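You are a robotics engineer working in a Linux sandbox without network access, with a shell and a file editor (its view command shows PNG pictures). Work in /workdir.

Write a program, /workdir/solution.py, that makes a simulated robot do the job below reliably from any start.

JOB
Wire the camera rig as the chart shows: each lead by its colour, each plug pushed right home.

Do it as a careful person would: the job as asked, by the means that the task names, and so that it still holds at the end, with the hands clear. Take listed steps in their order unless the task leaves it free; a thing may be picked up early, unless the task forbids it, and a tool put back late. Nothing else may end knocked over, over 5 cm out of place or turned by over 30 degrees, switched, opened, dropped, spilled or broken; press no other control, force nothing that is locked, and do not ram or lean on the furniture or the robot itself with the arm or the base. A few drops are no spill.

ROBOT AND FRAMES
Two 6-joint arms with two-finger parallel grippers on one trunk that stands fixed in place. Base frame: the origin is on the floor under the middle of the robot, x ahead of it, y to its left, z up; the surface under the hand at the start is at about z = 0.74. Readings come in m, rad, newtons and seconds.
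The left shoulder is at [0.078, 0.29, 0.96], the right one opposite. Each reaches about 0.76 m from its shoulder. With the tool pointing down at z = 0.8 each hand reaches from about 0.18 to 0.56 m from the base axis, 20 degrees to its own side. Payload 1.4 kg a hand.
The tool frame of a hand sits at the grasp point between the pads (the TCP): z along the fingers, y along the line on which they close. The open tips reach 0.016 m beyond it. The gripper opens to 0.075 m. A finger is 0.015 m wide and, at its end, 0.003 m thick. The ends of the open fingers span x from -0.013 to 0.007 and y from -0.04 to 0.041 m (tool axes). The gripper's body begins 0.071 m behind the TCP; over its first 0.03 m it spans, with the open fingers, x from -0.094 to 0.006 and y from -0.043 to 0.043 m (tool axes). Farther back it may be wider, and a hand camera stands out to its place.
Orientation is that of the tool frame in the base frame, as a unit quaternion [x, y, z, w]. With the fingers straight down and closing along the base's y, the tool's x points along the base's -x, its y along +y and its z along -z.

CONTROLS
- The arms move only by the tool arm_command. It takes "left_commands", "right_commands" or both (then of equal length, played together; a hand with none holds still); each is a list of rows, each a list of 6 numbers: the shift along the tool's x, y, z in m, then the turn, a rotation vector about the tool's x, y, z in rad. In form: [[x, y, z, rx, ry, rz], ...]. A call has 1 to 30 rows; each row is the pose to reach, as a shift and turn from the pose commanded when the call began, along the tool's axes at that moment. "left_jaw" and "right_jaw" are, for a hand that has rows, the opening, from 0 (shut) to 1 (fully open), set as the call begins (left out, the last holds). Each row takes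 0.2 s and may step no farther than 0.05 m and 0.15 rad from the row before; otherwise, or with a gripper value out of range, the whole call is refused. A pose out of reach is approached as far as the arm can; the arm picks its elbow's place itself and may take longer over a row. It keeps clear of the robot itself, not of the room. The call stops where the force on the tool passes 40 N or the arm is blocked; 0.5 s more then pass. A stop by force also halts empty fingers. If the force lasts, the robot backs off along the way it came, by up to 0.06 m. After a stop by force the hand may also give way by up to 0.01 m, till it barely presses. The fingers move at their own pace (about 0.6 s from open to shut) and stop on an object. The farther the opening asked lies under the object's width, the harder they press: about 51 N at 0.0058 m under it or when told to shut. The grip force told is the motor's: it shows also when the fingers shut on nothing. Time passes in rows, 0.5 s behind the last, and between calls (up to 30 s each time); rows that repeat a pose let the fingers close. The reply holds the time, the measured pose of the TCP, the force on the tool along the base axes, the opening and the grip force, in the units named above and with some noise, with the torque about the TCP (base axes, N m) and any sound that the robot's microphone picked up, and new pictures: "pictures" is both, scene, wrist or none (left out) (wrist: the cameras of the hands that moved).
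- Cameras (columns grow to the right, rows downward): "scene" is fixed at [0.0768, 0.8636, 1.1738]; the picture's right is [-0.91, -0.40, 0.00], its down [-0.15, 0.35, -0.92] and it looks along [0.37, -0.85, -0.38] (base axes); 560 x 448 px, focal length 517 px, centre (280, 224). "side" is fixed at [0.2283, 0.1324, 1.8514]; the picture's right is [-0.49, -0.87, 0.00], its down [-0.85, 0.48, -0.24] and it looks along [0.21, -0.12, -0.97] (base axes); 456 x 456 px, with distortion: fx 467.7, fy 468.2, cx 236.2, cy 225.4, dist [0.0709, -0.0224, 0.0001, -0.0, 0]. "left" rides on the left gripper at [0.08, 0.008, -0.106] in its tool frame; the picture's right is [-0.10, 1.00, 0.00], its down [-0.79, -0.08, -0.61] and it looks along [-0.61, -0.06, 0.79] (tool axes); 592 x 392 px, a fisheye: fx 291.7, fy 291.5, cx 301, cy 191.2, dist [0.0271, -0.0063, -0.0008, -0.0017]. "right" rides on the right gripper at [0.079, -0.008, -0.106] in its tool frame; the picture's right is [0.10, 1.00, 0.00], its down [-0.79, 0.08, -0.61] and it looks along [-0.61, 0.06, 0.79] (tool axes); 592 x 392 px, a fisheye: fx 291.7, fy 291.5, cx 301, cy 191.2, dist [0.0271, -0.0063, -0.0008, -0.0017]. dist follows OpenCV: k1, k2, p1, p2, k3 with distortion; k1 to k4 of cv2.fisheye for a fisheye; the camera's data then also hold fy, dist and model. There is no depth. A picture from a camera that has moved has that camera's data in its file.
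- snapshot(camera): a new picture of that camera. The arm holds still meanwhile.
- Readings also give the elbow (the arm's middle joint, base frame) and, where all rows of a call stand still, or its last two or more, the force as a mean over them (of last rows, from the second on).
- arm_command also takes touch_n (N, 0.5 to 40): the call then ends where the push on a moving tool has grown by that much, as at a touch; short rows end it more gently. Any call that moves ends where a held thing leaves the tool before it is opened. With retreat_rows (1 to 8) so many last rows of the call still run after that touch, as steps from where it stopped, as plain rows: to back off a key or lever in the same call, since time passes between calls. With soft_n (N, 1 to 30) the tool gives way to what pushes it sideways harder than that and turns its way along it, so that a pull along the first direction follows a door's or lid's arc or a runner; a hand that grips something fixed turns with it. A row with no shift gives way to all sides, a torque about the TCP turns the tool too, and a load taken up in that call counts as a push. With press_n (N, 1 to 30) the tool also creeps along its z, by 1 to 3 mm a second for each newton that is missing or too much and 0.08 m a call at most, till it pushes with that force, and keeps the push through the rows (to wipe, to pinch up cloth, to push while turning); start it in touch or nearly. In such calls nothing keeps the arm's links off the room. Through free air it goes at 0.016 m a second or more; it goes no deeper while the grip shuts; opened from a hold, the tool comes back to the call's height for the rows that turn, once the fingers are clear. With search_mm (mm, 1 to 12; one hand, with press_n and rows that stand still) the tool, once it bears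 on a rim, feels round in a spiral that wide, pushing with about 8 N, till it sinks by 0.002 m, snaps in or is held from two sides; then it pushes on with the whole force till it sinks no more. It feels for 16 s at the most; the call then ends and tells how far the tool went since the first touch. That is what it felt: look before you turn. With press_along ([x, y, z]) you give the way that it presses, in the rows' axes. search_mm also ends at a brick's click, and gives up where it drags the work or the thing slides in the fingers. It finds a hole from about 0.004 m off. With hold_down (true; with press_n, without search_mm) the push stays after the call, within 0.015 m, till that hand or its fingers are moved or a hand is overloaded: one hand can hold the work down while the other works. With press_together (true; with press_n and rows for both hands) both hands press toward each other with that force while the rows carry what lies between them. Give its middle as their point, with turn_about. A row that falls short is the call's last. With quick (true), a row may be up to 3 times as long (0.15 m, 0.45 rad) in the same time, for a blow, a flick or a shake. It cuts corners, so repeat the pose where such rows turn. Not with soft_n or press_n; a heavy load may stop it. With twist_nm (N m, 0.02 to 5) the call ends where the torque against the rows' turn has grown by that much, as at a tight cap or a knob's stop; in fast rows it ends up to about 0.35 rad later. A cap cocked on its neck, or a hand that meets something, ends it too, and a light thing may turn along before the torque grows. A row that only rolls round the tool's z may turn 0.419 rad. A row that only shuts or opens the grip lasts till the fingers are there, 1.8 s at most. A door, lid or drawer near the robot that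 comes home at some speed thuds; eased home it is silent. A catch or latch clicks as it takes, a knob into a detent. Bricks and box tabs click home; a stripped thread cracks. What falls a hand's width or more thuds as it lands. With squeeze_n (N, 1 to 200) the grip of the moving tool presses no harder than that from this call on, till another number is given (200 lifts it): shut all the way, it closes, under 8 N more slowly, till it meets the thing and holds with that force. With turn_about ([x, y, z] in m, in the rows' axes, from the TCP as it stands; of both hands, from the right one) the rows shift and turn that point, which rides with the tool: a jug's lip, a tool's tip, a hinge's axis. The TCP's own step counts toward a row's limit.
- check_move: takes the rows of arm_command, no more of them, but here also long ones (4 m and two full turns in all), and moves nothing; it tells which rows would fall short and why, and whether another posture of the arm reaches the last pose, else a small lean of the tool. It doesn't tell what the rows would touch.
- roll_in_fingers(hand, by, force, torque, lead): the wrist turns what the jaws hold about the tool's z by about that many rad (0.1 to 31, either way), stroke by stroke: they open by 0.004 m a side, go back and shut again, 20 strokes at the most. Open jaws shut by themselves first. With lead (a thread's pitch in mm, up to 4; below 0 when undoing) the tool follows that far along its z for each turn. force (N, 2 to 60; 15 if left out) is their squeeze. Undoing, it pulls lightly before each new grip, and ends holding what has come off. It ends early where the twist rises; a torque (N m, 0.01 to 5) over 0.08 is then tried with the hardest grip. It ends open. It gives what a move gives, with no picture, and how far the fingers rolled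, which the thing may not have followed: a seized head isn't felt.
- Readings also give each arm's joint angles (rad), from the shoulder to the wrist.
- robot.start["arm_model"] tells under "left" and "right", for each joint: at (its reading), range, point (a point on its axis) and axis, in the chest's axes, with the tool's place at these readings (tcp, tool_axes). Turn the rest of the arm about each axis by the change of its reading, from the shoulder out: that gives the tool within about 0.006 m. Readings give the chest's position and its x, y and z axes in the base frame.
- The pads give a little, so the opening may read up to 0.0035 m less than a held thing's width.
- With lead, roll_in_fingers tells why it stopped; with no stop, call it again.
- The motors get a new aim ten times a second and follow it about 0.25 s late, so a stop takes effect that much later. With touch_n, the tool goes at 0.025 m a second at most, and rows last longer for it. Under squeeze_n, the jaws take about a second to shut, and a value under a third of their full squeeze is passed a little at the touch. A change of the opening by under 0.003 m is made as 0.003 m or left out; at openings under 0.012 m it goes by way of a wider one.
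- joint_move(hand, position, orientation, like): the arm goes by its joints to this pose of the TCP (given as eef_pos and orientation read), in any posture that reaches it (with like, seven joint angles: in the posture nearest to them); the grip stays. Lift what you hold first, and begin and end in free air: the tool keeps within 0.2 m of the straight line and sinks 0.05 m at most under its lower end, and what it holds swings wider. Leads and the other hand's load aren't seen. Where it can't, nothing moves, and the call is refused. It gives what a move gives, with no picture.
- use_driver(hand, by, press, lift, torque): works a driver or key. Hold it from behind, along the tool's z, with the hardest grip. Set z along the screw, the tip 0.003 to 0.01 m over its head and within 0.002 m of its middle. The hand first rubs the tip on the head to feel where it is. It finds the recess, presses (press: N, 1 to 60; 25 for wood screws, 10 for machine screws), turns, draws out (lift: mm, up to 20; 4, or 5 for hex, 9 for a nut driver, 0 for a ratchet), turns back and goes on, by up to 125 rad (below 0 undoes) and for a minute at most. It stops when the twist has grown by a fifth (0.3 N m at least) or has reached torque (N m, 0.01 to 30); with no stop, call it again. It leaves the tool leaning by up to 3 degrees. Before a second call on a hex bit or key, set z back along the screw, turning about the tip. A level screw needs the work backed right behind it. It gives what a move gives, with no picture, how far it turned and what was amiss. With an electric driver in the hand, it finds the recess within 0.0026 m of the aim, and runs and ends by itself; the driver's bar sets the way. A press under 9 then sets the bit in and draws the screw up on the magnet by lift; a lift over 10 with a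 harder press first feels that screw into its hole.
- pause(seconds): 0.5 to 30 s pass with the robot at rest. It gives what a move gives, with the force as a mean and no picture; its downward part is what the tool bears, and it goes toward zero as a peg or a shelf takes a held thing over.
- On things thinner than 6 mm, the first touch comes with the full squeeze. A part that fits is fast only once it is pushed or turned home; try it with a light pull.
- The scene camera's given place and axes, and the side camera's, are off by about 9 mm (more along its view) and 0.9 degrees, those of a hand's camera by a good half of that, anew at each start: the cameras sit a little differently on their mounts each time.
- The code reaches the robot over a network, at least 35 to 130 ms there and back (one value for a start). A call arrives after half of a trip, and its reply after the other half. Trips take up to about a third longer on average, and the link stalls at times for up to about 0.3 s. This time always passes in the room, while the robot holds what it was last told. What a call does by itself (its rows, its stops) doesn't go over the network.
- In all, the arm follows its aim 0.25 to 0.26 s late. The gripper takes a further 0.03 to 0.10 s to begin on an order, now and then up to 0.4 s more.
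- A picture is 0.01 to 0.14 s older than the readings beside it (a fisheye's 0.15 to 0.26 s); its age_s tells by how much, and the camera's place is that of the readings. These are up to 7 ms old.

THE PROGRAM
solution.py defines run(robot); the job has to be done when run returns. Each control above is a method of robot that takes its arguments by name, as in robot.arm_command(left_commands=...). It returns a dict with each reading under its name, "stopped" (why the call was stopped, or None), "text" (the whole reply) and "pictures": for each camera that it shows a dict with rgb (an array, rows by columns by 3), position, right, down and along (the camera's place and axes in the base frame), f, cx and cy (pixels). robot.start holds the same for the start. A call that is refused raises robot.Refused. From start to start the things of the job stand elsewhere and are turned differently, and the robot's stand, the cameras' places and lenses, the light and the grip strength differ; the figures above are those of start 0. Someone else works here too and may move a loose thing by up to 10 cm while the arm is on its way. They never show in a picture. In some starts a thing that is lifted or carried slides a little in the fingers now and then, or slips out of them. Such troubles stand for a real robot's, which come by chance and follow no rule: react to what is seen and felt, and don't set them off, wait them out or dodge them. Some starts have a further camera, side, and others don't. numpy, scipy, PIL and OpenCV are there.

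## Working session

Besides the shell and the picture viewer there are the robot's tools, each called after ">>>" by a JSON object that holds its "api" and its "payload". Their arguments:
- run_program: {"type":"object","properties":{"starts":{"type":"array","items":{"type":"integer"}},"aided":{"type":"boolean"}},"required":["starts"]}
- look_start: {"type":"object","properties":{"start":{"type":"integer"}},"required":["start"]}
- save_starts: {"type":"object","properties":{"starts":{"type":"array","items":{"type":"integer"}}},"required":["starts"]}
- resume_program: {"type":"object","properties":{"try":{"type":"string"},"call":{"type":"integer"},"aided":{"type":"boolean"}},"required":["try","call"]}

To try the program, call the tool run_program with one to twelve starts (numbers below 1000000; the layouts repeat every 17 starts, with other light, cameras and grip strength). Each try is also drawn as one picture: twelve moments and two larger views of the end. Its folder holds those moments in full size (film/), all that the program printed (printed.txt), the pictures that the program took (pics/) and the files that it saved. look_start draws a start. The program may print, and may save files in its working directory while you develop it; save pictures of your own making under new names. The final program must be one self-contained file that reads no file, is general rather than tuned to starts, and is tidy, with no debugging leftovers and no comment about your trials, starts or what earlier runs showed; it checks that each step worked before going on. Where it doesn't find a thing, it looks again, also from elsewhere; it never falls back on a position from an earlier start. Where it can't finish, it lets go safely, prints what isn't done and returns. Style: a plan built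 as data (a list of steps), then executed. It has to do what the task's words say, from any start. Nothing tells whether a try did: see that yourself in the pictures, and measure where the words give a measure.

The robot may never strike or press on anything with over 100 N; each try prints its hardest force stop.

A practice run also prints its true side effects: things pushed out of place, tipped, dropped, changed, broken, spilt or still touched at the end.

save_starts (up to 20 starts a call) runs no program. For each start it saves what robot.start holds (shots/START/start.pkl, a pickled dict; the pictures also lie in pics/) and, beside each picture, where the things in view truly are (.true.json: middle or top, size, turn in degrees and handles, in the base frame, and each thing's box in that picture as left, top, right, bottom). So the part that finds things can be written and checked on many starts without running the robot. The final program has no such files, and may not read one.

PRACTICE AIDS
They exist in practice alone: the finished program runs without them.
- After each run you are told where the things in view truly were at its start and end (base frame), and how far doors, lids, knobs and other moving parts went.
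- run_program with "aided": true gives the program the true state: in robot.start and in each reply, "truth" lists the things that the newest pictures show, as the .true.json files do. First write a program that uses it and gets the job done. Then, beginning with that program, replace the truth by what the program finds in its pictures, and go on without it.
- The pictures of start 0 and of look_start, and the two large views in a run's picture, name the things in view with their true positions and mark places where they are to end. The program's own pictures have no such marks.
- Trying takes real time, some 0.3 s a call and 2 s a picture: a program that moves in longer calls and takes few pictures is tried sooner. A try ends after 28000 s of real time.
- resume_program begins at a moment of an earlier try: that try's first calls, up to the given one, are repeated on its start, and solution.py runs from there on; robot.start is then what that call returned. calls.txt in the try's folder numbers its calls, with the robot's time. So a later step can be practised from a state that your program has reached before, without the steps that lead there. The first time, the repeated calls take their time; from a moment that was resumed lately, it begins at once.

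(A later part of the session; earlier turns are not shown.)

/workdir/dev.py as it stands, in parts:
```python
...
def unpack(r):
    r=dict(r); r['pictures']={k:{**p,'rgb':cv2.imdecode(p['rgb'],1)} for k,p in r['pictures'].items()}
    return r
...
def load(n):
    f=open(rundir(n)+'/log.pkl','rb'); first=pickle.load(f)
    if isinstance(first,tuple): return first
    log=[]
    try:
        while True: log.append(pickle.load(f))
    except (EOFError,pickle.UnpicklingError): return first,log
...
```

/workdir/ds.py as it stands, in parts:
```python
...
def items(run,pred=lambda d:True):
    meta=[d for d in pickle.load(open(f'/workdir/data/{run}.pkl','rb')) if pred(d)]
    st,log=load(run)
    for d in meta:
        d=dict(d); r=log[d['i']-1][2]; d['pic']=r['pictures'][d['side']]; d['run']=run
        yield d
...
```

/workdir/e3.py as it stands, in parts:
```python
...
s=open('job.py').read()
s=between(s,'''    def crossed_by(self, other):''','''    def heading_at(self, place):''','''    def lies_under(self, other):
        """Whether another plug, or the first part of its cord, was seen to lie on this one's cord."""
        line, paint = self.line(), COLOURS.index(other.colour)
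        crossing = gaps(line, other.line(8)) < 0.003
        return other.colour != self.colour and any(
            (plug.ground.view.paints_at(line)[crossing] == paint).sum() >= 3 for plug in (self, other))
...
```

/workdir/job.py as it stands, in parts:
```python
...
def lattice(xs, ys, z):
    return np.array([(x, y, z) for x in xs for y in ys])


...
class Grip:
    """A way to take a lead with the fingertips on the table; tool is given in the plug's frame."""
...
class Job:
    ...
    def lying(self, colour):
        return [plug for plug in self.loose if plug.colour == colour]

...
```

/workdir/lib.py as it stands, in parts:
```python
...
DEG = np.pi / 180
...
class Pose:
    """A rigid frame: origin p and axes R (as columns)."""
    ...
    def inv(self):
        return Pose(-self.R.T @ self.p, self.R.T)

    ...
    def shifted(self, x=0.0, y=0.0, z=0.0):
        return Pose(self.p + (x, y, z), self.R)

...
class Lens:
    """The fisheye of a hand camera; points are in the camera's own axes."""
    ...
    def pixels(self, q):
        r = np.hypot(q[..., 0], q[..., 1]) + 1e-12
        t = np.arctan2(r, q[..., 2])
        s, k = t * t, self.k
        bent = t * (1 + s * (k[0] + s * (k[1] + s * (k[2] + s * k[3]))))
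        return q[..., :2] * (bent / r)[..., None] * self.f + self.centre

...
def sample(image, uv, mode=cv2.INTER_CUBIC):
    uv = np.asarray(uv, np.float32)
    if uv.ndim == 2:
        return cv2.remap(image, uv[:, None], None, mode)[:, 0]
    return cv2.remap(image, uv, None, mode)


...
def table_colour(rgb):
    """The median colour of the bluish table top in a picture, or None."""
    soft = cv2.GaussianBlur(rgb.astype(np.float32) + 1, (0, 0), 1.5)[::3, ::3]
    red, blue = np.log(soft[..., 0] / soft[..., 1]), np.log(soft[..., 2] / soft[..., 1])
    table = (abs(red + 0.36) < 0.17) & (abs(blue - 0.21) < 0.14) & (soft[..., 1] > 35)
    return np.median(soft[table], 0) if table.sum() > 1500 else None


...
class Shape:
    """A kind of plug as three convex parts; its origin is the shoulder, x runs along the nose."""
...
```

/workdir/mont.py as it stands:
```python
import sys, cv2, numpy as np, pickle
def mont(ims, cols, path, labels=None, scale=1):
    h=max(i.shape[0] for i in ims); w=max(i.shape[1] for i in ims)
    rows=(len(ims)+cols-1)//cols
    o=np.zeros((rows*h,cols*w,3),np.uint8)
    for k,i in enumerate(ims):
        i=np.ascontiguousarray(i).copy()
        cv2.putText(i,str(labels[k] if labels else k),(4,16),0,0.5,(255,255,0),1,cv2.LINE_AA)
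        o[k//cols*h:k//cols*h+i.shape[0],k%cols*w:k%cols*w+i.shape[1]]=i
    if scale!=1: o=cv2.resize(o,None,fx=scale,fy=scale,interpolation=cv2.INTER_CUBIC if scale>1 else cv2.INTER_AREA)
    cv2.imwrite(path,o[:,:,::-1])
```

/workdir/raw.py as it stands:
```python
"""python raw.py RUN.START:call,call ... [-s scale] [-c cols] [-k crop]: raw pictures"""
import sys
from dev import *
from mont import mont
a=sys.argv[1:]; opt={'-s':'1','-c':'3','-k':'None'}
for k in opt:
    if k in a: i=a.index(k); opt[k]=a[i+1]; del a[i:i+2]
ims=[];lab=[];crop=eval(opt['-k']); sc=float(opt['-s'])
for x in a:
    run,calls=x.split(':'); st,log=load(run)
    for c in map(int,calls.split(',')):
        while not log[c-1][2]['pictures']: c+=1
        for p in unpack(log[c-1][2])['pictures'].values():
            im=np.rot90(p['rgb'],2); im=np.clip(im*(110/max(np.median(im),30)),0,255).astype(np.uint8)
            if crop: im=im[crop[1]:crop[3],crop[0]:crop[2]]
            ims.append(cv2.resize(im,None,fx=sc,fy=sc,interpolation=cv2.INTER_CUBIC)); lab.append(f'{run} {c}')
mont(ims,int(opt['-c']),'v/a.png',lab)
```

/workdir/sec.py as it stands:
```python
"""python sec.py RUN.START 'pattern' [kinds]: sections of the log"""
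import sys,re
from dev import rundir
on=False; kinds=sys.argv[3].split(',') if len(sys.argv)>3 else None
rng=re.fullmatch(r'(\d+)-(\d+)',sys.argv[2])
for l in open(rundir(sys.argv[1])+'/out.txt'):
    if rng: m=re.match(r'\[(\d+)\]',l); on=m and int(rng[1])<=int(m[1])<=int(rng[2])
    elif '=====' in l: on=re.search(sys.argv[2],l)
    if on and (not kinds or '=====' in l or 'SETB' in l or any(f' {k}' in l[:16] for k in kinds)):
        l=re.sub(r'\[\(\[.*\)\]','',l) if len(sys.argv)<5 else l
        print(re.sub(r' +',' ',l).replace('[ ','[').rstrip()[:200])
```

View /workdir/v/a.png

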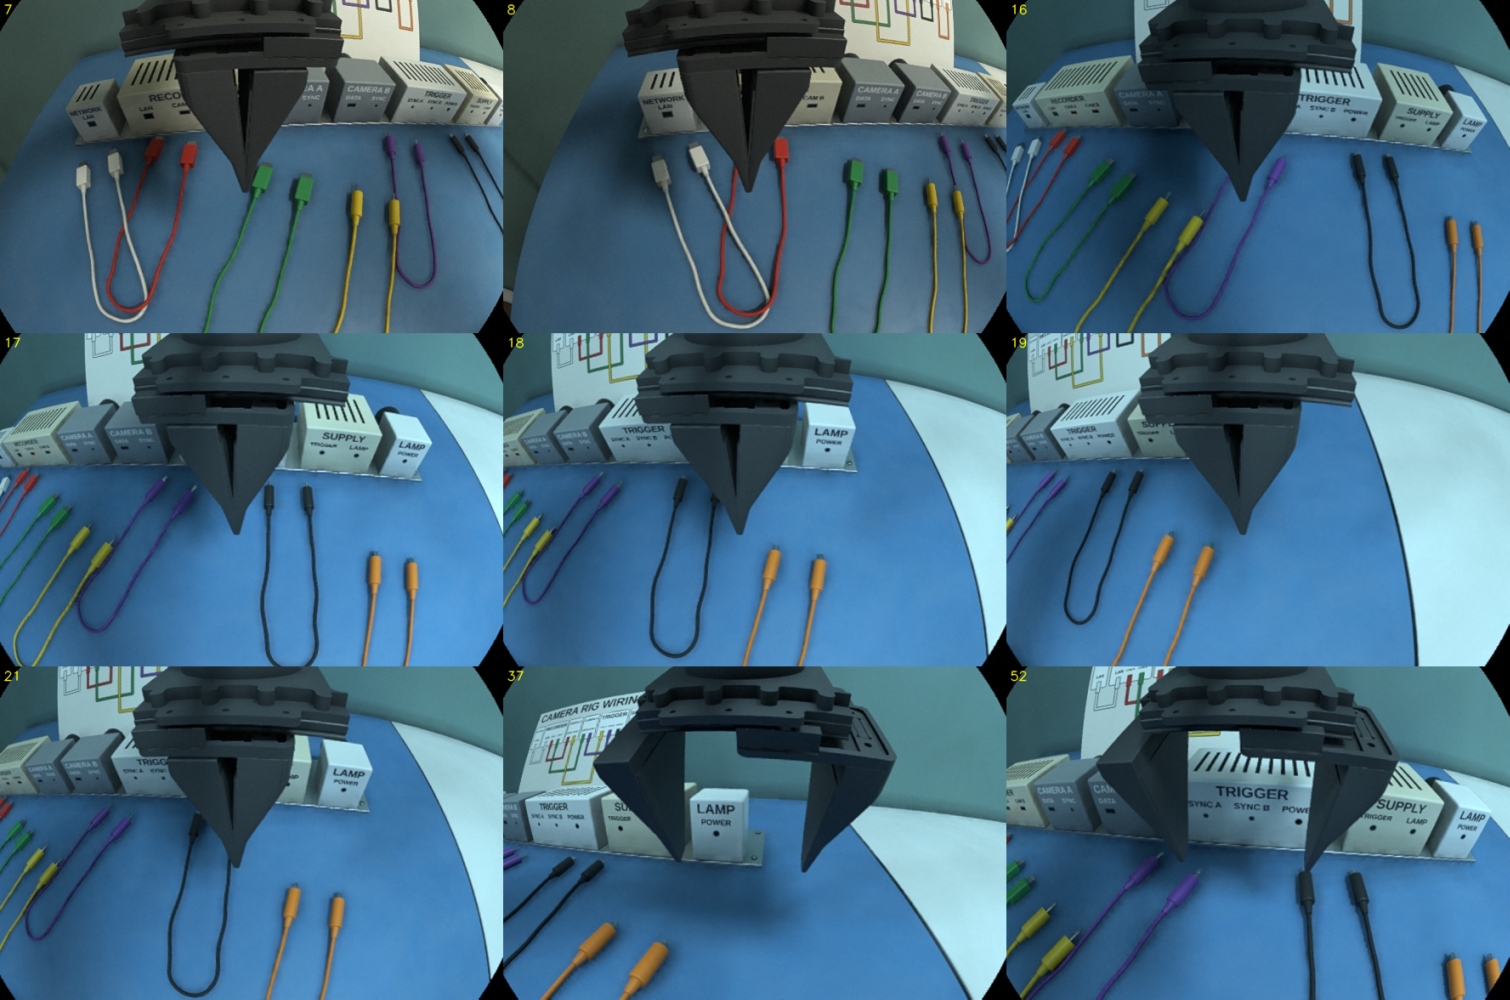

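```bash
cd /workdir && ls shots | wc -l; cat > t42.py <<'E'
import pickle,glob,sys
from job import *
from dev import load,unpack
np.set_printoptions(suppress=True,precision=2,linewidth=200)
def seed(p):
    cam=Pose(p['position'],np.array([p[k] for k in('right','down','along')]).T)
    pts=lattice(np.arange(0.27,0.46,0.004),np.arange(-0.35,0.35,0.004),0.74)
    uv=Lens(p).pixels(cam.inv()@pts); ok=(uv[:,0]>60)&(uv[:,0]<530)&(uv[:,1]>5)&(uv[:,1]<150)
    return np.median(sample(p['rgb'],uv[ok],cv2.INTER_NEAREST),0),ok.sum()
if __name__=='__main__':
  R=[]
  S={}
  for d in glob.glob('shots/*/start.pkl'): S[int(d.split('/')[1])]=lambda d=d:pickle.load(open(d,'rb'))
  for d in glob.glob('runs/*/log.pkl'):
    def f(d=d):
        x=pickle.load(open(d,'rb')); return unpack(x[0] if isinstance(x,tuple) else x)
    S.setdefault(int(d.split('/')[1].split('start')[1]),f)
  for n,f in sorted(S.items()):
    st=f()
    for s in('left','right'):
        if s not in st['pictures']: continue
        p=st['pictures'][s]; t,k=seed(p); o=table_colour(p['rgb'])
        R.append((np.log(t[0]/t[1]),np.log(t[2]/t[1]),n,s,t,o,k))
  a=np.array([r[:2] for r in R]); print(len(R),a.mean(0),a.std(0))
  for i in(0,1):
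    R.sort(key=lambda r:r[i])
    for r in R[:4]+R[-4:]: print(np.array(r[:2]),*r[2:])
  R.sort(key=lambda r:r[4][1]); print([(r[2],r[3],r[4]) for r in R[:3]+R[-3:]])
E
python t42.py; python sec.py 33.120 192-232 | cut -c1-230
```

```text
40
104 [-0.36  0.18] [0.05 0.04]
[-0.61  0.34] 145 right [ 56.00 103.00 145.00] [49.15 70.41 78.14] 5602
[-0.49  0.25] 33 right [47.00 77.00 99.00] [ 55.49  89.62 115.32] 1756
[-0.46  0.19] 18 right [44.00 70.00 85.00] [50.00 78.21 94.55] 1640
[-0.44  0.20] 3 right [ 60.00  93.00 114.00] [ 68.03 103.57 127.66] 2610
[-0.28  0.16] 1 left [ 71.00  94.00 110.00] [ 70.27  94.91 112.35] 4568
[-0.28  0.14] 30 right [ 69.00  91.00 105.00] [ 72.17  95.31 111.77] 6010
[-0.25  0.13] 6 left [103.00 132.00 150.00] [ 86.87 117.29 135.29] 1251
[-0.25  0.12] 29 right [ 82.00 105.00 118.00] [ 84.30 110.01 124.94] 6006
[-0.30  0.08] 20 left [ 95.00 128.00 139.00] [ 77.20 109.12 123.49] 4732
[-0.29  0.11] 131 right [62.00 83.00 93.00] [ 67.59  94.72 108.83] 2156
[-0.25  0.12] 29 right [ 82.00 105.00 118.00] [ 84.30 110.01 124.94] 6006
[-0.32  0.12] 21 left [ 75.00 103.00 116.00] [ 74.42 103.20 116.86] 5013
[-0.39  0.27] 7 left [ 86.00 127.00 166.00] [ 84.08 125.52 163.49] 5399
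[-0.39  0.28] 12 left [ 61.00  90.00 119.00] [ 57.79  86.95 114.79] 4528
[-0.41  0.28] 7 right [ 73.00 110.00 146.00] [ 75.61 113.43 151.01] 5915
[-0.61  0.34] 145 right [ 56.00 103.00 145.00] [49.15 70.41 78.14] 5602
[(135, 'right', array([46.00, 67.00, 80.00])), (13, 'right', array([45.00, 67.00, 86.00])), (23, 'right', array([49.00, 70.00, 82.00])), (131, 'left', array([102.00, 138.00, 157.00])), (11, 'right', array([ 98.00, 141.00, 169.00])), (5, 'left', array([110.00, 148.00, 168.00]))]
[192] note 26 [0.1 0.8 -0.4 0.4 0.0 -0.0] ye(-95,106,71 s1.33 c0.00 v0.00 t22) gr(-56,186,43 s1.29 c0.00 v0.00 t22) re(-109,193,8 s1.35 c0.10 v0.00 t14) re(-115,242,8 s1.34 c0.00 v0.00 t14) wh(-48,372
[192] ===== yellow TRIGGER/SYNC A [-5.6 69.4 -35.3 0.0 0.0 59.9] try 1
[193] note 13 [-1.4 -0.0 0.8 -0.1 0.2 -0.1] ye(-6,70,60 s1.15 c0.09 v0.00 t18) gr(-12,112,31 s1.30 c0.00 v0.00 t10) gr(-57,187,45 s1.16 c0.00 v0.00 t9) re(-108,193,8 s1.37 c0.00 v0.00 t4) re(-114,241,
[193] tow green left [-11.9 111.8 -35.9 0.0 0.0 31.4] [-24.0 0.0 0.0 0.0 0.0 0.0] 35 False 0.0
[194] pick 19 [0.2 0.5 -1.6 0.2 0.2 -0.3] plug [-11.8 112.3 -35.7 -0.0 -0.7 31.8] 0.91 off [0.8 -0.0 19.8 -0.2 0.8 -0.7] [-0.4 -0.2 0.4]
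[195] pick 19 [-0.6 -1.0 0.7 -0.0 -0.0 -0.3] plug [-12.3 111.9 -35.6 -0.1 -0.2 31.3] 0.9 off [1.0 0.8 5.8 0.2 -0.1 0.5] [-3.4 0.8 5.1]
[196] width 0.016 49.9
[196] put down [-56.0 135.8 -35.8 0.0 0.0 14.6]
[196] way [-66.0 111.9 -31.6] top -15
[201] note 20 [0.3 0.5 0.6 -0.1 -0.1 0.3] ye(-6,70,57 s1.14 c0.03 v0.00 t22) gr(-57,136,20 s1.28 c0.00 v0.00 t6) gr(-85,184,26 s1.24 c0.42 v0.00 t3) re(-108,193,7 s1.32 c0.06 v0.00 t0) re(-114,242,8 s
[202] note 30 [0.3 -0.5 0.1 0.1 -0.3 0.1] ye(-138,144,83 s1.29 c0.06 v0.00 t22) gr(-85,184,26 s1.21 c0.52 v0.00 t22) re(-109,193,7 s1.31 c0.06 v0.00 t13) re(-115,243,8 s1.32 c0.06 v0.00 t12) wh(-48,37
[203] note 30 [0.3 0.2 -0.7 0.3 -0.1 0.1] ye(-138,143,83 s1.30 c0.04 v0.00 t22) gr(-57,136,21 s1.37 c0.00 v0.00 t22) gr(-85,184,27 s1.23 c0.43 v0.00 t20) re(-108,192,8 s1.35 c0.09 v0.00 t14) re(-115,2
[203] ===== yellow TRIGGER/SYNC A [-5.6 69.8 -35.3 0.0 0.0 56.8] try 1
[204] note 21 [-1.1 -0.2 -0.2 0.0 0.2 -0.0] ye(-6,71,58 s1.14 c0.01 v0.00 t11) ye(-137,141,84 s1.20 c0.03 v0.00 t6) gr(-85,183,28 s1.30 c0.11 v0.00 t19) re(-108,191,8 s1.17 c0.01 v0.00 t18) re(-114,24
[204] tow yellow right [-6.0 70.5 -35.3 0.0 0.0 57.6] [-57.0 0.0 -3.5 0.0 0.0 0.0] 24 False 0.0
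[206] pick 9 [-0.3 -0.2 -0.1 -0.0 0.0 0.0] plug [-6.0 70.5 -35.3 0.0 0.0 57.6] 1.0 off [-0.3 -1.0 21.6 -0.2 0.0 -0.6] [-0.1 -0.1 0.5]
[207] pick 9 [-0.0 0.1 0.4 0.0 -0.0 0.1] plug [-6.0 70.5 -35.3 0.0 0.0 57.6] 0.92 off [-0.3 -0.5 13.6 0.1 -0.1 -0.4] [-5.0 -2.9 6.5]
[207] SETBACK pick the fingers do not get down beside the plug
[211] note 23 [0.4 -0.3 0.2 -0.1 -0.2 0.1] ye(-138,143,83 s1.27 c0.01 v0.00 t22) gr(-57,135,20 s1.35 c0.00 v0.00 t22) gr(-85,184,27 s1.26 c0.45 v0.00 t20) re(-109,193,8 s1.32 c0.16 v0.00 t13) re(-115,
[212] note 26 [0.4 -0.1 0.0 -0.4 -0.1 0.0] ye(-5,69,57 s1.07 c0.02 v0.00 t3) ye(-139,144,83 s1.26 c0.06 v0.00 t22) grE(-89,184,28 s0.83 c0.65 v0.00 t22) re(-115,243,8 s1.32 c0.07 v0.00 t12) re(-109,19
[212] ===== yellow TRIGGER/SYNC A [-5.1 69.1 -35.3 0.0 0.0 56.5] try 2
[213] note 21 [-1.1 0.4 -0.9 0.3 0.2 -0.1] ye(-6,70,58 s1.14 c0.01 v0.00 t10) ye(-137,141,83 s1.22 c0.05 v0.00 t6) gr(-85,183,28 s1.30 c0.12 v0.00 t19) re(-108,191,8 s1.18 c0.01 v0.00 t18) re(-114,240
[213] tow yellow right [-6.0 70.5 -35.3 0.0 0.0 57.6] [-57.0 0.0 -3.5 0.0 0.0 0.0] 24 False 0.0
[215] pick 10 [0.2 -0.8 -0.2 -0.0 0.0 -0.1] plug [-6.0 70.5 -35.3 0.0 0.0 57.6] 1.0 off [1.4 -2.4 22.9 -0.3 0.1 -0.7] [-0.5 -0.7 0.5]
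[216] pick 8 [-0.1 0.4 0.3 0.1 -0.0 0.1] plug [-6.0 70.5 -35.3 0.0 0.0 57.6] 0.92 off [0.1 -0.4 14.5 0.4 0.1 -0.0] [-3.4 -1.9 6.6]
[216] SETBACK pick the fingers do not get down beside the plug
[220] note 23 [0.7 -0.3 -0.3 0.1 -0.3 0.1] ye(-138,143,83 s1.29 c0.07 v0.00 t22) gr(-57,135,20 s1.34 c0.00 v0.00 t22) gr(-85,184,27 s1.27 c0.47 v0.00 t20) re(-109,193,7 s1.33 c0.09 v0.00 t13) re(-115,
[221] note 26 [0.1 -0.3 0.4 -0.3 -0.0 0.1] ye(-5,69,57 s1.10 c0.00 v0.00 t2) ye(-138,144,83 s1.25 c0.05 v0.00 t22) grE(-88,183,26 s0.84 c0.64 v0.00 t22) re(-109,194,7 s1.29 c0.09 v0.00 t13) re(-115,24
[221] ===== yellow TRIGGER/SYNC A [-5.4 69.2 -35.3 0.0 0.0 56.7] try 3
[222] note 21 [-1.5 0.3 -0.8 0.3 0.3 -0.1] ye(-6,70,58 s1.14 c0.01 v0.00 t10) ye(-137,141,83 s1.21 c0.05 v0.00 t6) gr(-85,183,27 s1.32 c0.09 v0.00 t19) re(-108,191,8 s1.19 c0.02 v0.00 t18) re(-114,240
[222] tow yellow right [-6.1 70.4 -35.3 0.0 0.0 57.6] [-57.0 -0.0 -3.5 0.0 0.0 0.0] 24 False 0.0
[224] pick 10 [0.2 -0.2 -0.4 0.0 -0.0 -0.0] plug [-6.1 70.4 -35.3 0.0 0.0 57.6] 1.0 off [0.4 -2.3 23.3 0.1 -0.1 -0.6] [0.1 0.2 0.2]
[225] pick 8 [-0.2 0.3 0.5 -0.0 -0.0 0.1] plug [-6.1 70.4 -35.3 0.0 0.0 57.6] 0.92 off [0.4 -1.8 14.7 -0.1 -0.1 -0.2] [-3.9 -2.1 6.5]
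[225] SETBACK pick the fingers do not get down beside the plug
[229] note 23 [0.8 -0.4 -0.4 0.1 -0.2 0.1] ye(-139,143,84 s1.28 c0.02 v0.00 t22) gr(-57,135,20 s1.36 c0.00 v0.00 t22) gr(-85,184,27 s1.28 c0.45 v0.00 t20) re(-109,193,8 s1.32 c0.06 v0.00 t13) re(-115,
[230] note 26 [0.0 -0.4 0.4 -0.4 -0.1 0.0] ye(-5,69,57 s1.11 c0.00 v0.00 t3) ye(-138,143,83 s1.25 c0.06 v0.00 t22) re(-109,193,7 s1.33 c0.07 v0.00 t13) re(-115,243,8 s1.35 c0.08 v0.00 t12) wh(-48,372,
[230] ===== yellow TRIGGER/SYNC A [-5.3 69.2 -35.3 0.0 0.0 56.5] try 4
[231] note 20 [-1.2 0.6 -1.1 0.3 0.3 -0.1] ye(-6,70,58 s1.13 c0.03 v0.00 t10) ye(-137,141,83 s1.18 c0.05 v0.00 t6) gr(-85,183,28 s1.28 c0.11 v0.00 t19) re(-108,191,9 s1.20 c0.01 v0.00 t18) re(-114,240
[231] tow yellow right [-6.0 70.5 -35.3 0.0 0.0 57.6] [-57.0 0.0 -3.5 0.0 0.0 0.0] 24 False 0.0
```

>>> {"api": "save_starts", "payload": {"starts": [1000,1001,1002,1003,1004,1005,1006,1007,1008,1009,1010,1011,1012,1013,1014,1015,1016,1017,1018,1019]}}

```text
shots/1000: start.pkl, pics/000_scene.true.json, pics/000_right.true.json, pics/000_left.true.json, pics/000_side.true.json
shots/1001: start.pkl, pics/000_scene.true.json, pics/000_right.true.json, pics/000_left.true.json, pics/000_side.true.json
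shots/1002: start.pkl, pics/000_scene.true.json, pics/000_right.true.json, pics/000_left.true.json, pics/000_side.true.json
shots/1003: start.pkl, pics/000_scene.true.json, pics/000_right.true.json, pics/000_left.true.json, pics/000_side.true.json
shots/1004: start.pkl, pics/000_scene.true.json, pics/000_right.true.json, pics/000_left.true.json, pics/000_side.true.json
shots/1005: start.pkl, pics/000_scene.true.json, pics/000_right.true.json, pics/000_left.true.json, pics/000_side.true.json
shots/1006: start.pkl, pics/000_scene.true.json, pics/000_right.true.json, pics/000_left.true.json, pics/000_side.true.json
shots/1007: start.pkl, pics/000_scene.true.json, pics/000_right.true.json, pics/000_left.true.json, pics/000_side.true.json
shots/1008: start.pkl, pics/000_scene.true.json, pics/000_right.true.json, pics/000_left.true.json, pics/000_side.true.json
shots/1009: start.pkl, pics/000_scene.true.json, pics/000_right.true.json, pics/000_left.true.json, pics/000_side.true.json
shots/1010: start.pkl, pics/000_scene.true.json, pics/000_right.true.json, pics/000_left.true.json, pics/000_side.true.json
shots/1011: start.pkl, pics/000_scene.true.json, pics/000_right.true.json, pics/000_left.true.json, pics/000_side.true.json
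shots/1012: start.pkl, pics/000_scene.true.json, pics/000_right.true.json, pics/000_left.true.json, pics/000_side.true.json
shots/1013: start.pkl, pics/000_scene.true.json, pics/000_right.true.json, pics/000_left.true.json, pics/000_side.true.json
shots/1014: start.pkl, pics/000_scene.true.json, pics/000_right.true.json, pics/000_left.true.json, pics/000_side.true.json
shots/1015: start.pkl, pics/000_scene.true.json, pics/000_right.true.json, pics/000_left.true.json, pics/000_side.true.json
shots/1016: start.pkl, pics/000_scene.true.json, pics/000_right.true.json, pics/000_left.true.json, pics/000_side.true.json
shots/1017: start.pkl, pics/000_scene.true.json, pics/000_right.true.json, pics/000_left.true.json, pics/000_side.true.json
shots/1018: start.pkl, pics/000_scene.true.json, pics/000_right.true.json, pics/000_left.true.json, pics/000_side.true.json
shots/1019: start.pkl, pics/000_scene.true.json, pics/000_right.true.json, pics/000_left.true.json, pics/000_side.true.json
```

>>> {"api": "save_starts", "payload": {"starts": [1020,1021,1022,1023,1024,1025,1026,1027,1028,1029,1030,1031,1032,1033,1034,1035,1036,1037,1038,1039]}}

```text
shots/1020: start.pkl, pics/000_scene.true.json, pics/000_right.true.json, pics/000_left.true.json, pics/000_side.true.json
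shots/1021: start.pkl, pics/000_scene.true.json, pics/000_right.true.json, pics/000_left.true.json, pics/000_side.true.json
shots/1022: start.pkl, pics/000_scene.true.json, pics/000_right.true.json, pics/000_left.true.json, pics/000_side.true.json
shots/1023: start.pkl, pics/000_scene.true.json, pics/000_right.true.json, pics/000_left.true.json, pics/000_side.true.json
shots/1024: start.pkl, pics/000_scene.true.json, pics/000_right.true.json, pics/000_left.true.json, pics/000_side.true.json
shots/1025: start.pkl, pics/000_scene.true.json, pics/000_right.true.json, pics/000_left.true.json, pics/000_side.true.json
shots/1026: start.pkl, pics/000_scene.true.json, pics/000_right.true.json, pics/000_left.true.json, pics/000_side.true.json
shots/1027: start.pkl, pics/000_scene.true.json, pics/000_right.true.json, pics/000_left.true.json, pics/000_side.true.json
shots/1028: start.pkl, pics/000_scene.true.json, pics/000_right.true.json, pics/000_left.true.json, pics/000_side.true.json
shots/1029: start.pkl, pics/000_scene.true.json, pics/000_right.true.json, pics/000_left.true.json, pics/000_side.true.json
shots/1030: start.pkl, pics/000_scene.true.json, pics/000_right.true.json, pics/000_left.true.json, pics/000_side.true.json
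shots/1031: start.pkl, pics/000_scene.true.json, pics/000_right.true.json, pics/000_left.true.json, pics/000_side.true.json
shots/1032: start.pkl, pics/000_scene.true.json, pics/000_right.true.json, pics/000_left.true.json, pics/000_side.true.json
shots/1033: start.pkl, pics/000_scene.true.json, pics/000_right.true.json, pics/000_left.true.json, pics/000_side.true.json
shots/1034: start.pkl, pics/000_scene.true.json, pics/000_right.true.json, pics/000_left.true.json, pics/000_side.true.json
shots/1035: start.pkl, pics/000_scene.true.json, pics/000_right.true.json, pics/000_left.true.json, pics/000_side.true.json
shots/1036: start.pkl, pics/000_scene.true.json, pics/000_right.true.json, pics/000_left.true.json, pics/000_side.true.json
shots/1037: start.pkl, pics/000_scene.true.json, pics/000_right.true.json, pics/000_left.true.json, pics/000_side.true.json
shots/1038: start.pkl, pics/000_scene.true.json, pics/000_right.true.json, pics/000_left.true.json, pics/000_side.true.json
shots/1039: start.pkl, pics/000_scene.true.json, pics/000_right.true.json, pics/000_left.true.json, pics/000_side.true.json
```

>>> {"api": "save_starts", "payload": {"starts": [1040,1041,1042,1043,1044,1045,1046,1047,1048,1049,1050,1051,1052,1053,1054,1055,1056,1057,1058,1059]}}

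```text
shots/1040: start.pkl, pics/000_scene.true.json, pics/000_right.true.json, pics/000_left.true.json, pics/000_side.true.json
shots/1041: start.pkl, pics/000_scene.true.json, pics/000_right.true.json, pics/000_left.true.json, pics/000_side.true.json
shots/1042: start.pkl, pics/000_scene.true.json, pics/000_right.true.json, pics/000_left.true.json, pics/000_side.true.json
shots/1043: start.pkl, pics/000_scene.true.json, pics/000_right.true.json, pics/000_left.true.json, pics/000_side.true.json
shots/1044: start.pkl, pics/000_scene.true.json, pics/000_right.true.json, pics/000_left.true.json, pics/000_side.true.json
shots/1045: start.pkl, pics/000_scene.true.json, pics/000_right.true.json, pics/000_left.true.json, pics/000_side.true.json
shots/1046: start.pkl, pics/000_scene.true.json, pics/000_right.true.json, pics/000_left.true.json, pics/000_side.true.json
shots/1047: start.pkl, pics/000_scene.true.json, pics/000_right.true.json, pics/000_left.true.json, pics/000_side.true.json
shots/1048: start.pkl, pics/000_scene.true.json, pics/000_right.true.json, pics/000_left.true.json, pics/000_side.true.json
shots/1049: start.pkl, pics/000_scene.true.json, pics/000_right.true.json, pics/000_left.true.json, pics/000_side.true.json
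shots/1050: start.pkl, pics/000_scene.true.json, pics/000_right.true.json, pics/000_left.true.json, pics/000_side.true.json
shots/1051: start.pkl, pics/000_scene.true.json, pics/000_right.true.json, pics/000_left.true.json, pics/000_side.true.json
shots/1052: start.pkl, pics/000_scene.true.json, pics/000_right.true.json, pics/000_left.true.json, pics/000_side.true.json
shots/1053: start.pkl, pics/000_scene.true.json, pics/000_right.true.json, pics/000_left.true.json, pics/000_side.true.json
shots/1054: start.pkl, pics/000_scene.true.json, pics/000_right.true.json, pics/000_left.true.json, pics/000_side.true.json
shots/1055: start.pkl, pics/000_scene.true.json, pics/000_right.true.json, pics/000_left.true.json, pics/000_side.true.json
shots/1056: start.pkl, pics/000_scene.true.json, pics/000_right.true.json, pics/000_left.true.json, pics/000_side.true.json
shots/1057: start.pkl, pics/000_scene.true.json, pics/000_right.true.json, pics/000_left.true.json, pics/000_side.true.json
shots/1058: start.pkl, pics/000_scene.true.json, pics/000_right.true.json, pics/000_left.true.json, pics/000_side.true.json
shots/1059: start.pkl, pics/000_scene.true.json, pics/000_right.true.json, pics/000_left.true.json, pics/000_side.true.json
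```

>>> {"api": "save_starts", "payload": {"starts": [1060,1061,1062,1063,1064,1065,1066,1067,1068,1069,1070,1071,1072,1073,1074,1075,1076,1077,1078,1079]}}

```text
shots/1060: start.pkl, pics/000_scene.true.json, pics/000_right.true.json, pics/000_left.true.json, pics/000_side.true.json
shots/1061: start.pkl, pics/000_scene.true.json, pics/000_right.true.json, pics/000_left.true.json, pics/000_side.true.json
shots/1062: start.pkl, pics/000_scene.true.json, pics/000_right.true.json, pics/000_left.true.json, pics/000_side.true.json
shots/1063: start.pkl, pics/000_scene.true.json, pics/000_right.true.json, pics/000_left.true.json, pics/000_side.true.json
shots/1064: start.pkl, pics/000_scene.true.json, pics/000_right.true.json, pics/000_left.true.json, pics/000_side.true.json
shots/1065: start.pkl, pics/000_scene.true.json, pics/000_right.true.json, pics/000_left.true.json, pics/000_side.true.json
shots/1066: start.pkl, pics/000_scene.true.json, pics/000_right.true.json, pics/000_left.true.json, pics/000_side.true.json
shots/1067: start.pkl, pics/000_scene.true.json, pics/000_right.true.json, pics/000_left.true.json, pics/000_side.true.json
shots/1068: start.pkl, pics/000_scene.true.json, pics/000_right.true.json, pics/000_left.true.json, pics/000_side.true.json
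shots/1069: start.pkl, pics/000_scene.true.json, pics/000_right.true.json, pics/000_left.true.json, pics/000_side.true.json
shots/1070: start.pkl, pics/000_scene.true.json, pics/000_right.true.json, pics/000_left.true.json, pics/000_side.true.json
shots/1071: start.pkl, pics/000_scene.true.json, pics/000_right.true.json, pics/000_left.true.json, pics/000_side.true.json
shots/1072: start.pkl, pics/000_scene.true.json, pics/000_right.true.json, pics/000_left.true.json, pics/000_side.true.json
shots/1073: start.pkl, pics/000_scene.true.json, pics/000_right.true.json, pics/000_left.true.json, pics/000_side.true.json
shots/1074: start.pkl, pics/000_scene.true.json, pics/000_right.true.json, pics/000_left.true.json, pics/000_side.true.json
shots/1075: start.pkl, pics/000_scene.true.json, pics/000_right.true.json, pics/000_left.true.json, pics/000_side.true.json
shots/1076: start.pkl, pics/000_scene.true.json, pics/000_right.true.json, pics/000_left.true.json, pics/000_side.true.json
shots/1077: start.pkl, pics/000_scene.true.json, pics/000_right.true.json, pics/000_left.true.json, pics/000_side.true.json
shots/1078: start.pkl, pics/000_scene.true.json, pics/000_right.true.json, pics/000_left.true.json, pics/000_side.true.json
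shots/1079: start.pkl, pics/000_scene.true.json, pics/000_right.true.json, pics/000_left.true.json, pics/000_side.true.json
```

>>> {"api": "save_starts", "payload": {"starts": [1080,1081,1082,1083,1084,1085,1086,1087,1088,1089,1090,1091,1092,1093,1094,1095,1096,1097,1098,1099]}}

```text
shots/1080: start.pkl, pics/000_scene.true.json, pics/000_right.true.json, pics/000_left.true.json, pics/000_side.true.json
shots/1081: start.pkl, pics/000_scene.true.json, pics/000_right.true.json, pics/000_left.true.json, pics/000_side.true.json
shots/1082: start.pkl, pics/000_scene.true.json, pics/000_right.true.json, pics/000_left.true.json, pics/000_side.true.json
shots/1083: start.pkl, pics/000_scene.true.json, pics/000_right.true.json, pics/000_left.true.json, pics/000_side.true.json
shots/1084: start.pkl, pics/000_scene.true.json, pics/000_right.true.json, pics/000_left.true.json, pics/000_side.true.json
shots/1085: start.pkl, pics/000_scene.true.json, pics/000_right.true.json, pics/000_left.true.json, pics/000_side.true.json
shots/1086: start.pkl, pics/000_scene.true.json, pics/000_right.true.json, pics/000_left.true.json, pics/000_side.true.json
shots/1087: start.pkl, pics/000_scene.true.json, pics/000_right.true.json, pics/000_left.true.json, pics/000_side.true.json
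shots/1088: start.pkl, pics/000_scene.true.json, pics/000_right.true.json, pics/000_left.true.json, pics/000_side.true.json
shots/1089: start.pkl, pics/000_scene.true.json, pics/000_right.true.json, pics/000_left.true.json, pics/000_side.true.json
shots/1090: start.pkl, pics/000_scene.true.json, pics/000_right.true.json, pics/000_left.true.json, pics/000_side.true.json
shots/1091: start.pkl, pics/000_scene.true.json, pics/000_right.true.json, pics/000_left.true.json, pics/000_side.true.json
shots/1092: start.pkl, pics/000_scene.true.json, pics/000_right.true.json, pics/000_left.true.json, pics/000_side.true.json
shots/1093: start.pkl, pics/000_scene.true.json, pics/000_right.true.json, pics/000_left.true.json, pics/000_side.true.json
shots/1094: start.pkl, pics/000_scene.true.json, pics/000_right.true.json, pics/000_left.true.json, pics/000_side.true.json
shots/1095: start.pkl, pics/000_scene.true.json, pics/000_right.true.json, pics/000_left.true.json, pics/000_side.true.json
shots/1096: start.pkl, pics/000_scene.true.json, pics/000_right.true.json, pics/000_left.true.json, pics/000_side.true.json
shots/1097: start.pkl, pics/000_scene.true.json, pics/000_right.true.json, pics/000_left.true.json, pics/000_side.true.json
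shots/1098: start.pkl, pics/000_scene.true.json, pics/000_right.true.json, pics/000_left.true.json, pics/000_side.true.json
shots/1099: start.pkl, pics/000_scene.true.json, pics/000_right.true.json, pics/000_left.true.json, pics/000_side.true.json
```

```bash
cd /workdir && python sec.py 33.120 293-316 | grep -v note | cut -c1-200; python raw.py 33.120:203,204,206,207,303,305 -s 0.85 -c 3
```

```text
[293] ===== yellow CAMERA A/SYNC [-138.4 143.5 -35.4 0.0 0.0 83.2] try 1
[294] tow yellow right [-6.0 70.5 -35.3 0.0 0.0 57.6] [-57.0 0.0 -3.5 0.0 0.0 0.0] 24 False 0.0
[296] pick 9 [0.1 0.4 0.0 -0.0 -0.1 -0.1] plug [-6.0 70.5 -35.3 0.0 0.0 57.6] 1.0 off [-1.0 -0.1 22.7 -0.2 -0.0 -0.4] [-0.1 0.2 0.5]
[297] pick 6 [-0.3 0.4 0.4 0.1 0.1 0.1] plug [-6.0 70.5 -35.3 0.0 0.0 57.6] 0.92 off [-1.6 1.9 11.5 0.5 -0.1 -0.1] [-3.1 -1.3 6.7]
[297] SETBACK pick the fingers do not get down beside the plug
[302] ===== yellow CAMERA A/SYNC [-138.3 143.5 -35.4 0.0 0.0 82.9] try 1
[303] tow yellow right [-139.0 142.2 -35.5 0.0 0.0 83.3] [-17.0 0.0 0.0 0.0 0.0 0.0] 24 False 0.01
[305] pick 18 [-0.1 -0.7 -1.4 -0.4 -0.0 -0.1] plug [-137.1 143.7 -38.5 0.1 -0.1 83.1] 0.98 off [-0.6 -1.3 25.3 -0.4 -0.2 -0.3] [0.1 -0.4 0.5]
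[306] pick 13 [0.3 0.1 0.2 -0.0 -0.1 0.0] plug [-137.3 143.2 -38.2 0.0 -0.0 83.2] 0.99 off [-0.0 0.1 -0.1 -0.1 0.0 -0.2] [-1.1 -1.4 3.8]
[306] pick 13 [0.3 0.1 0.2 -0.0 -0.1 0.0] plug [-137.3 143.3 -38.3 0.0 -0.0 83.2] 0.99 off [-0.0 -0.0 0.0 -0.2 0.0 -0.2] [-1.1 -1.4 3.8]
[307] width 0.0114 50.3
[307] put down [-56.0 46.2 -35.3 0.0 0.0 34.6]
[307] way [-137.3 143.3 -34.3] top -15
[315] ===== yellow CAMERA A/SYNC [-56.2 50.7 -35.4 0.0 0.0 36.9] try 2
```

View /workdir/v/a.png

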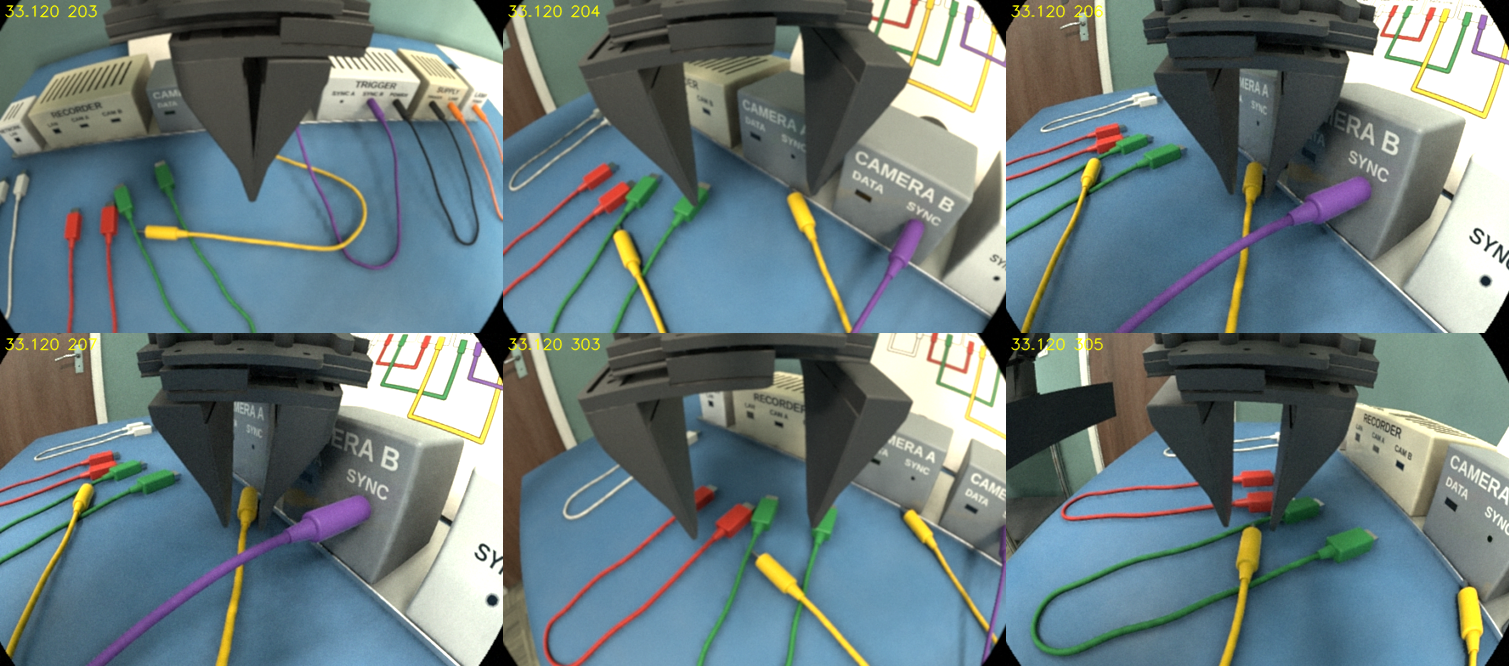

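```bash
cd /workdir && python - <<'E'
from job import *
np.set_printoptions(suppress=True,precision=1,linewidth=200)
sh=Shape('jack'); pose=sh.lying(-.006,.0705,57.6*DEG); g=Grip(sh,Pose((-.057,0,-.0035)),24*DEG)
tool=(pose@g.tool).shifted(0,-.001,.0136)
for z in (.030,.036,.042):
    print(z); print((tool.inv()@np.array([(0,y,z) for y in np.arange(-.05,.05,.0125)]))*1e3)
E
cat > t43.py <<'E'
from t42 import *
R=[]
for d in glob.glob('shots/*/start.pkl'):
    n=int(d.split('/')[1]); st=pickle.load(open(d,'rb'))
    for s in('left','right'):
        p=st['pictures'][s]; t,k=seed(p); rgb=p['rgb'].astype(np.float32); g=rgb[...,1]
        res=g-cv2.GaussianBlur(g,(0,0),1.5); noise=1.48*np.median(abs(res[10:150,100:500]))/t[1]*90
        a,b=cv2.GaussianBlur(g,(0,0),0.8),cv2.GaussianBlur(g,(0,0),2.5)
        gr=lambda x:np.hypot(cv2.Sobel(x,5,1,0),cv2.Sobel(x,5,0,1))[20:-20,80:-80]
        sharp=np.percentile(gr(a),99.5)/np.percentile(gr(b),99.5)
        R.append((np.log(t[0]/t[1]),np.log(t[2]/t[1]),t[1],noise,sharp,(rgb.max(2)>250).mean(),n,s[0]))
for i,name in enumerate(('r/g','b/g','bright','noise','sharp','clipped')):
    R.sort(key=lambda r:r[i]); print(name,np.median([r[i] for r in R]).round(2),*[f'{r[-2]}{r[-1]}:{r[i]:.2f}' for r in R[:6]],'...',*[f'{r[-2]}{r[-1]}:{r[i]:.2f}' for r in R[-6:]])
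E
python t43.py
```

```text
0.03
[[ 16.6 -69.1 -52.7]
 [  7.  -62.4 -48.4]
 [ -2.6 -55.7 -44.1]
 [-12.3 -49.  -39.8]
 [-21.9 -42.3 -35.5]
 [-31.6 -35.6 -31.2]
 [-41.2 -28.9 -26.9]
 [-50.9 -22.2 -22.6]]
0.036
[[ 14.2 -69.1 -58.1]
 [  4.6 -62.4 -53.8]
 [ -5.1 -55.7 -49.6]
 [-14.7 -49.  -45.3]
 [-24.4 -42.3 -41. ]
 [-34.  -35.6 -36.7]
 [-43.7 -28.9 -32.4]
 [-53.3 -22.2 -28.1]]
0.042
[[ 11.8 -69.1 -63.6]
 [  2.1 -62.4 -59.3]
 [ -7.5 -55.7 -55. ]
 [-17.2 -49.  -50.7]
 [-26.8 -42.3 -46.4]
 [-36.5 -35.6 -42.2]
 [-46.1 -28.9 -37.9]
 [-55.7 -22.2 -33.6]]
r/g -0.35 1050l:-0.54 33r:-0.49 1006r:-0.47 18r:-0.46 1092r:-0.45 1085r:-0.45 ... 1090l:-0.26 1047l:-0.25 6l:-0.25 29r:-0.25 1026l:-0.24 1054r:-0.18
b/g 0.18 1026r:0.08 20l:0.08 1093l:0.09 1090l:0.09 1054r:0.09 1017r:0.10 ... 7l:0.27 1005l:0.27 1006r:0.28 12l:0.28 7r:0.28 1050l:0.29
bright 95.0 1054r:61.00 1069r:62.00 1079r:63.00 1062r:64.00 1044r:64.00 1000l:65.00 ... 1070l:138.00 1068l:138.00 11r:141.00 1050l:141.00 1093l:143.00 5l:148.00
noise 1.3 1017l:0.62 5r:0.65 1072r:0.66 1001l:0.69 1076l:0.69 1066r:0.70 ... 1013r:2.61 1076r:2.80 1097r:2.83 1040r:2.85 1016r:3.09 116l:3.12
sharp 2.1 116r:1.72 25r:1.74 1044l:1.74 9l:1.76 1070l:1.76 1004l:1.77 ... 1026l:2.63 1056r:2.63 1093r:2.64 1065r:2.71 1087l:2.72 108l:2.82
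clipped 0.0 1044l:0.00 1004l:0.00 1021r:0.00 1089r:0.00 1041r:0.00 1078r:0.00 ... 1050l:0.05 7r:0.05 1093r:0.06 16r:0.06 0r:0.07 11r:0.09
```

```bash
cd /workdir && ls && wc -l lib.py job.py solution.py && cat build.py
```

```text
__pycache__
an1.py
an10.py
an11.py
an12.py
an13.py
an2.py
an3.py
an4.py
an5.py
an6.py
an7.py
an8.py
an9.py
build.py
col2.py
collect.py
data
dev.py
ds.py
e1.py
e2.py
e3.py
ed.py
endview.py
exp1.py
job.py
jt.py
lib.py
mont.py
nv.py
old
pics
plot.py
pulltest.py
pv.py
raw.py
rp.py
runs
sec.py
shots
solution.py
start0
summ.py
t1.py
t10.py
t11.py
t12.py
t13.py
t14.py
t15.py
t16.py
t17.py
t18.py
t19.py
t2.py
t20.py
t21.py
t22.py
t23.py
t24.py
t25.py
t26.py
t27.py
t3.py
t30.py
t31.py
t32.py
t4.py
t40.py
t41.py
t42.py
t43.py
t5.py
t6.py
t7.py
t8.py
t9.py
v
   944 lib.py
   930 job.py
  1879 solution.py
  3753 total
"""python build.py [dev [RUN N] | final] -> solution.py"""
import sys
def source(dev):
    job=open('/workdir/job.py').read().split('\n')[1:]
    lines=open('/workdir/lib.py').read().rstrip('\n').split('\n')+['']+job
    if dev: return '\n'.join(lines)
    return '\n'.join(l for l in lines if not l.endswith('#dev'))
if __name__=='__main__':
    if sys.argv[1]=='final': out=source(False)
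    else:
        old=f",'{sys.argv[2]}',{int(sys.argv[3])}" if len(sys.argv)>2 else ''
        out=source(True)+f"\nimport sys; sys.path.insert(0,'/workdir')\nfrom dev import D,pp,dd,harness\n_run=run\ndef run(robot): harness(_run,robot{old})\n"
    open('/workdir/solution.py','w').write(out)
```

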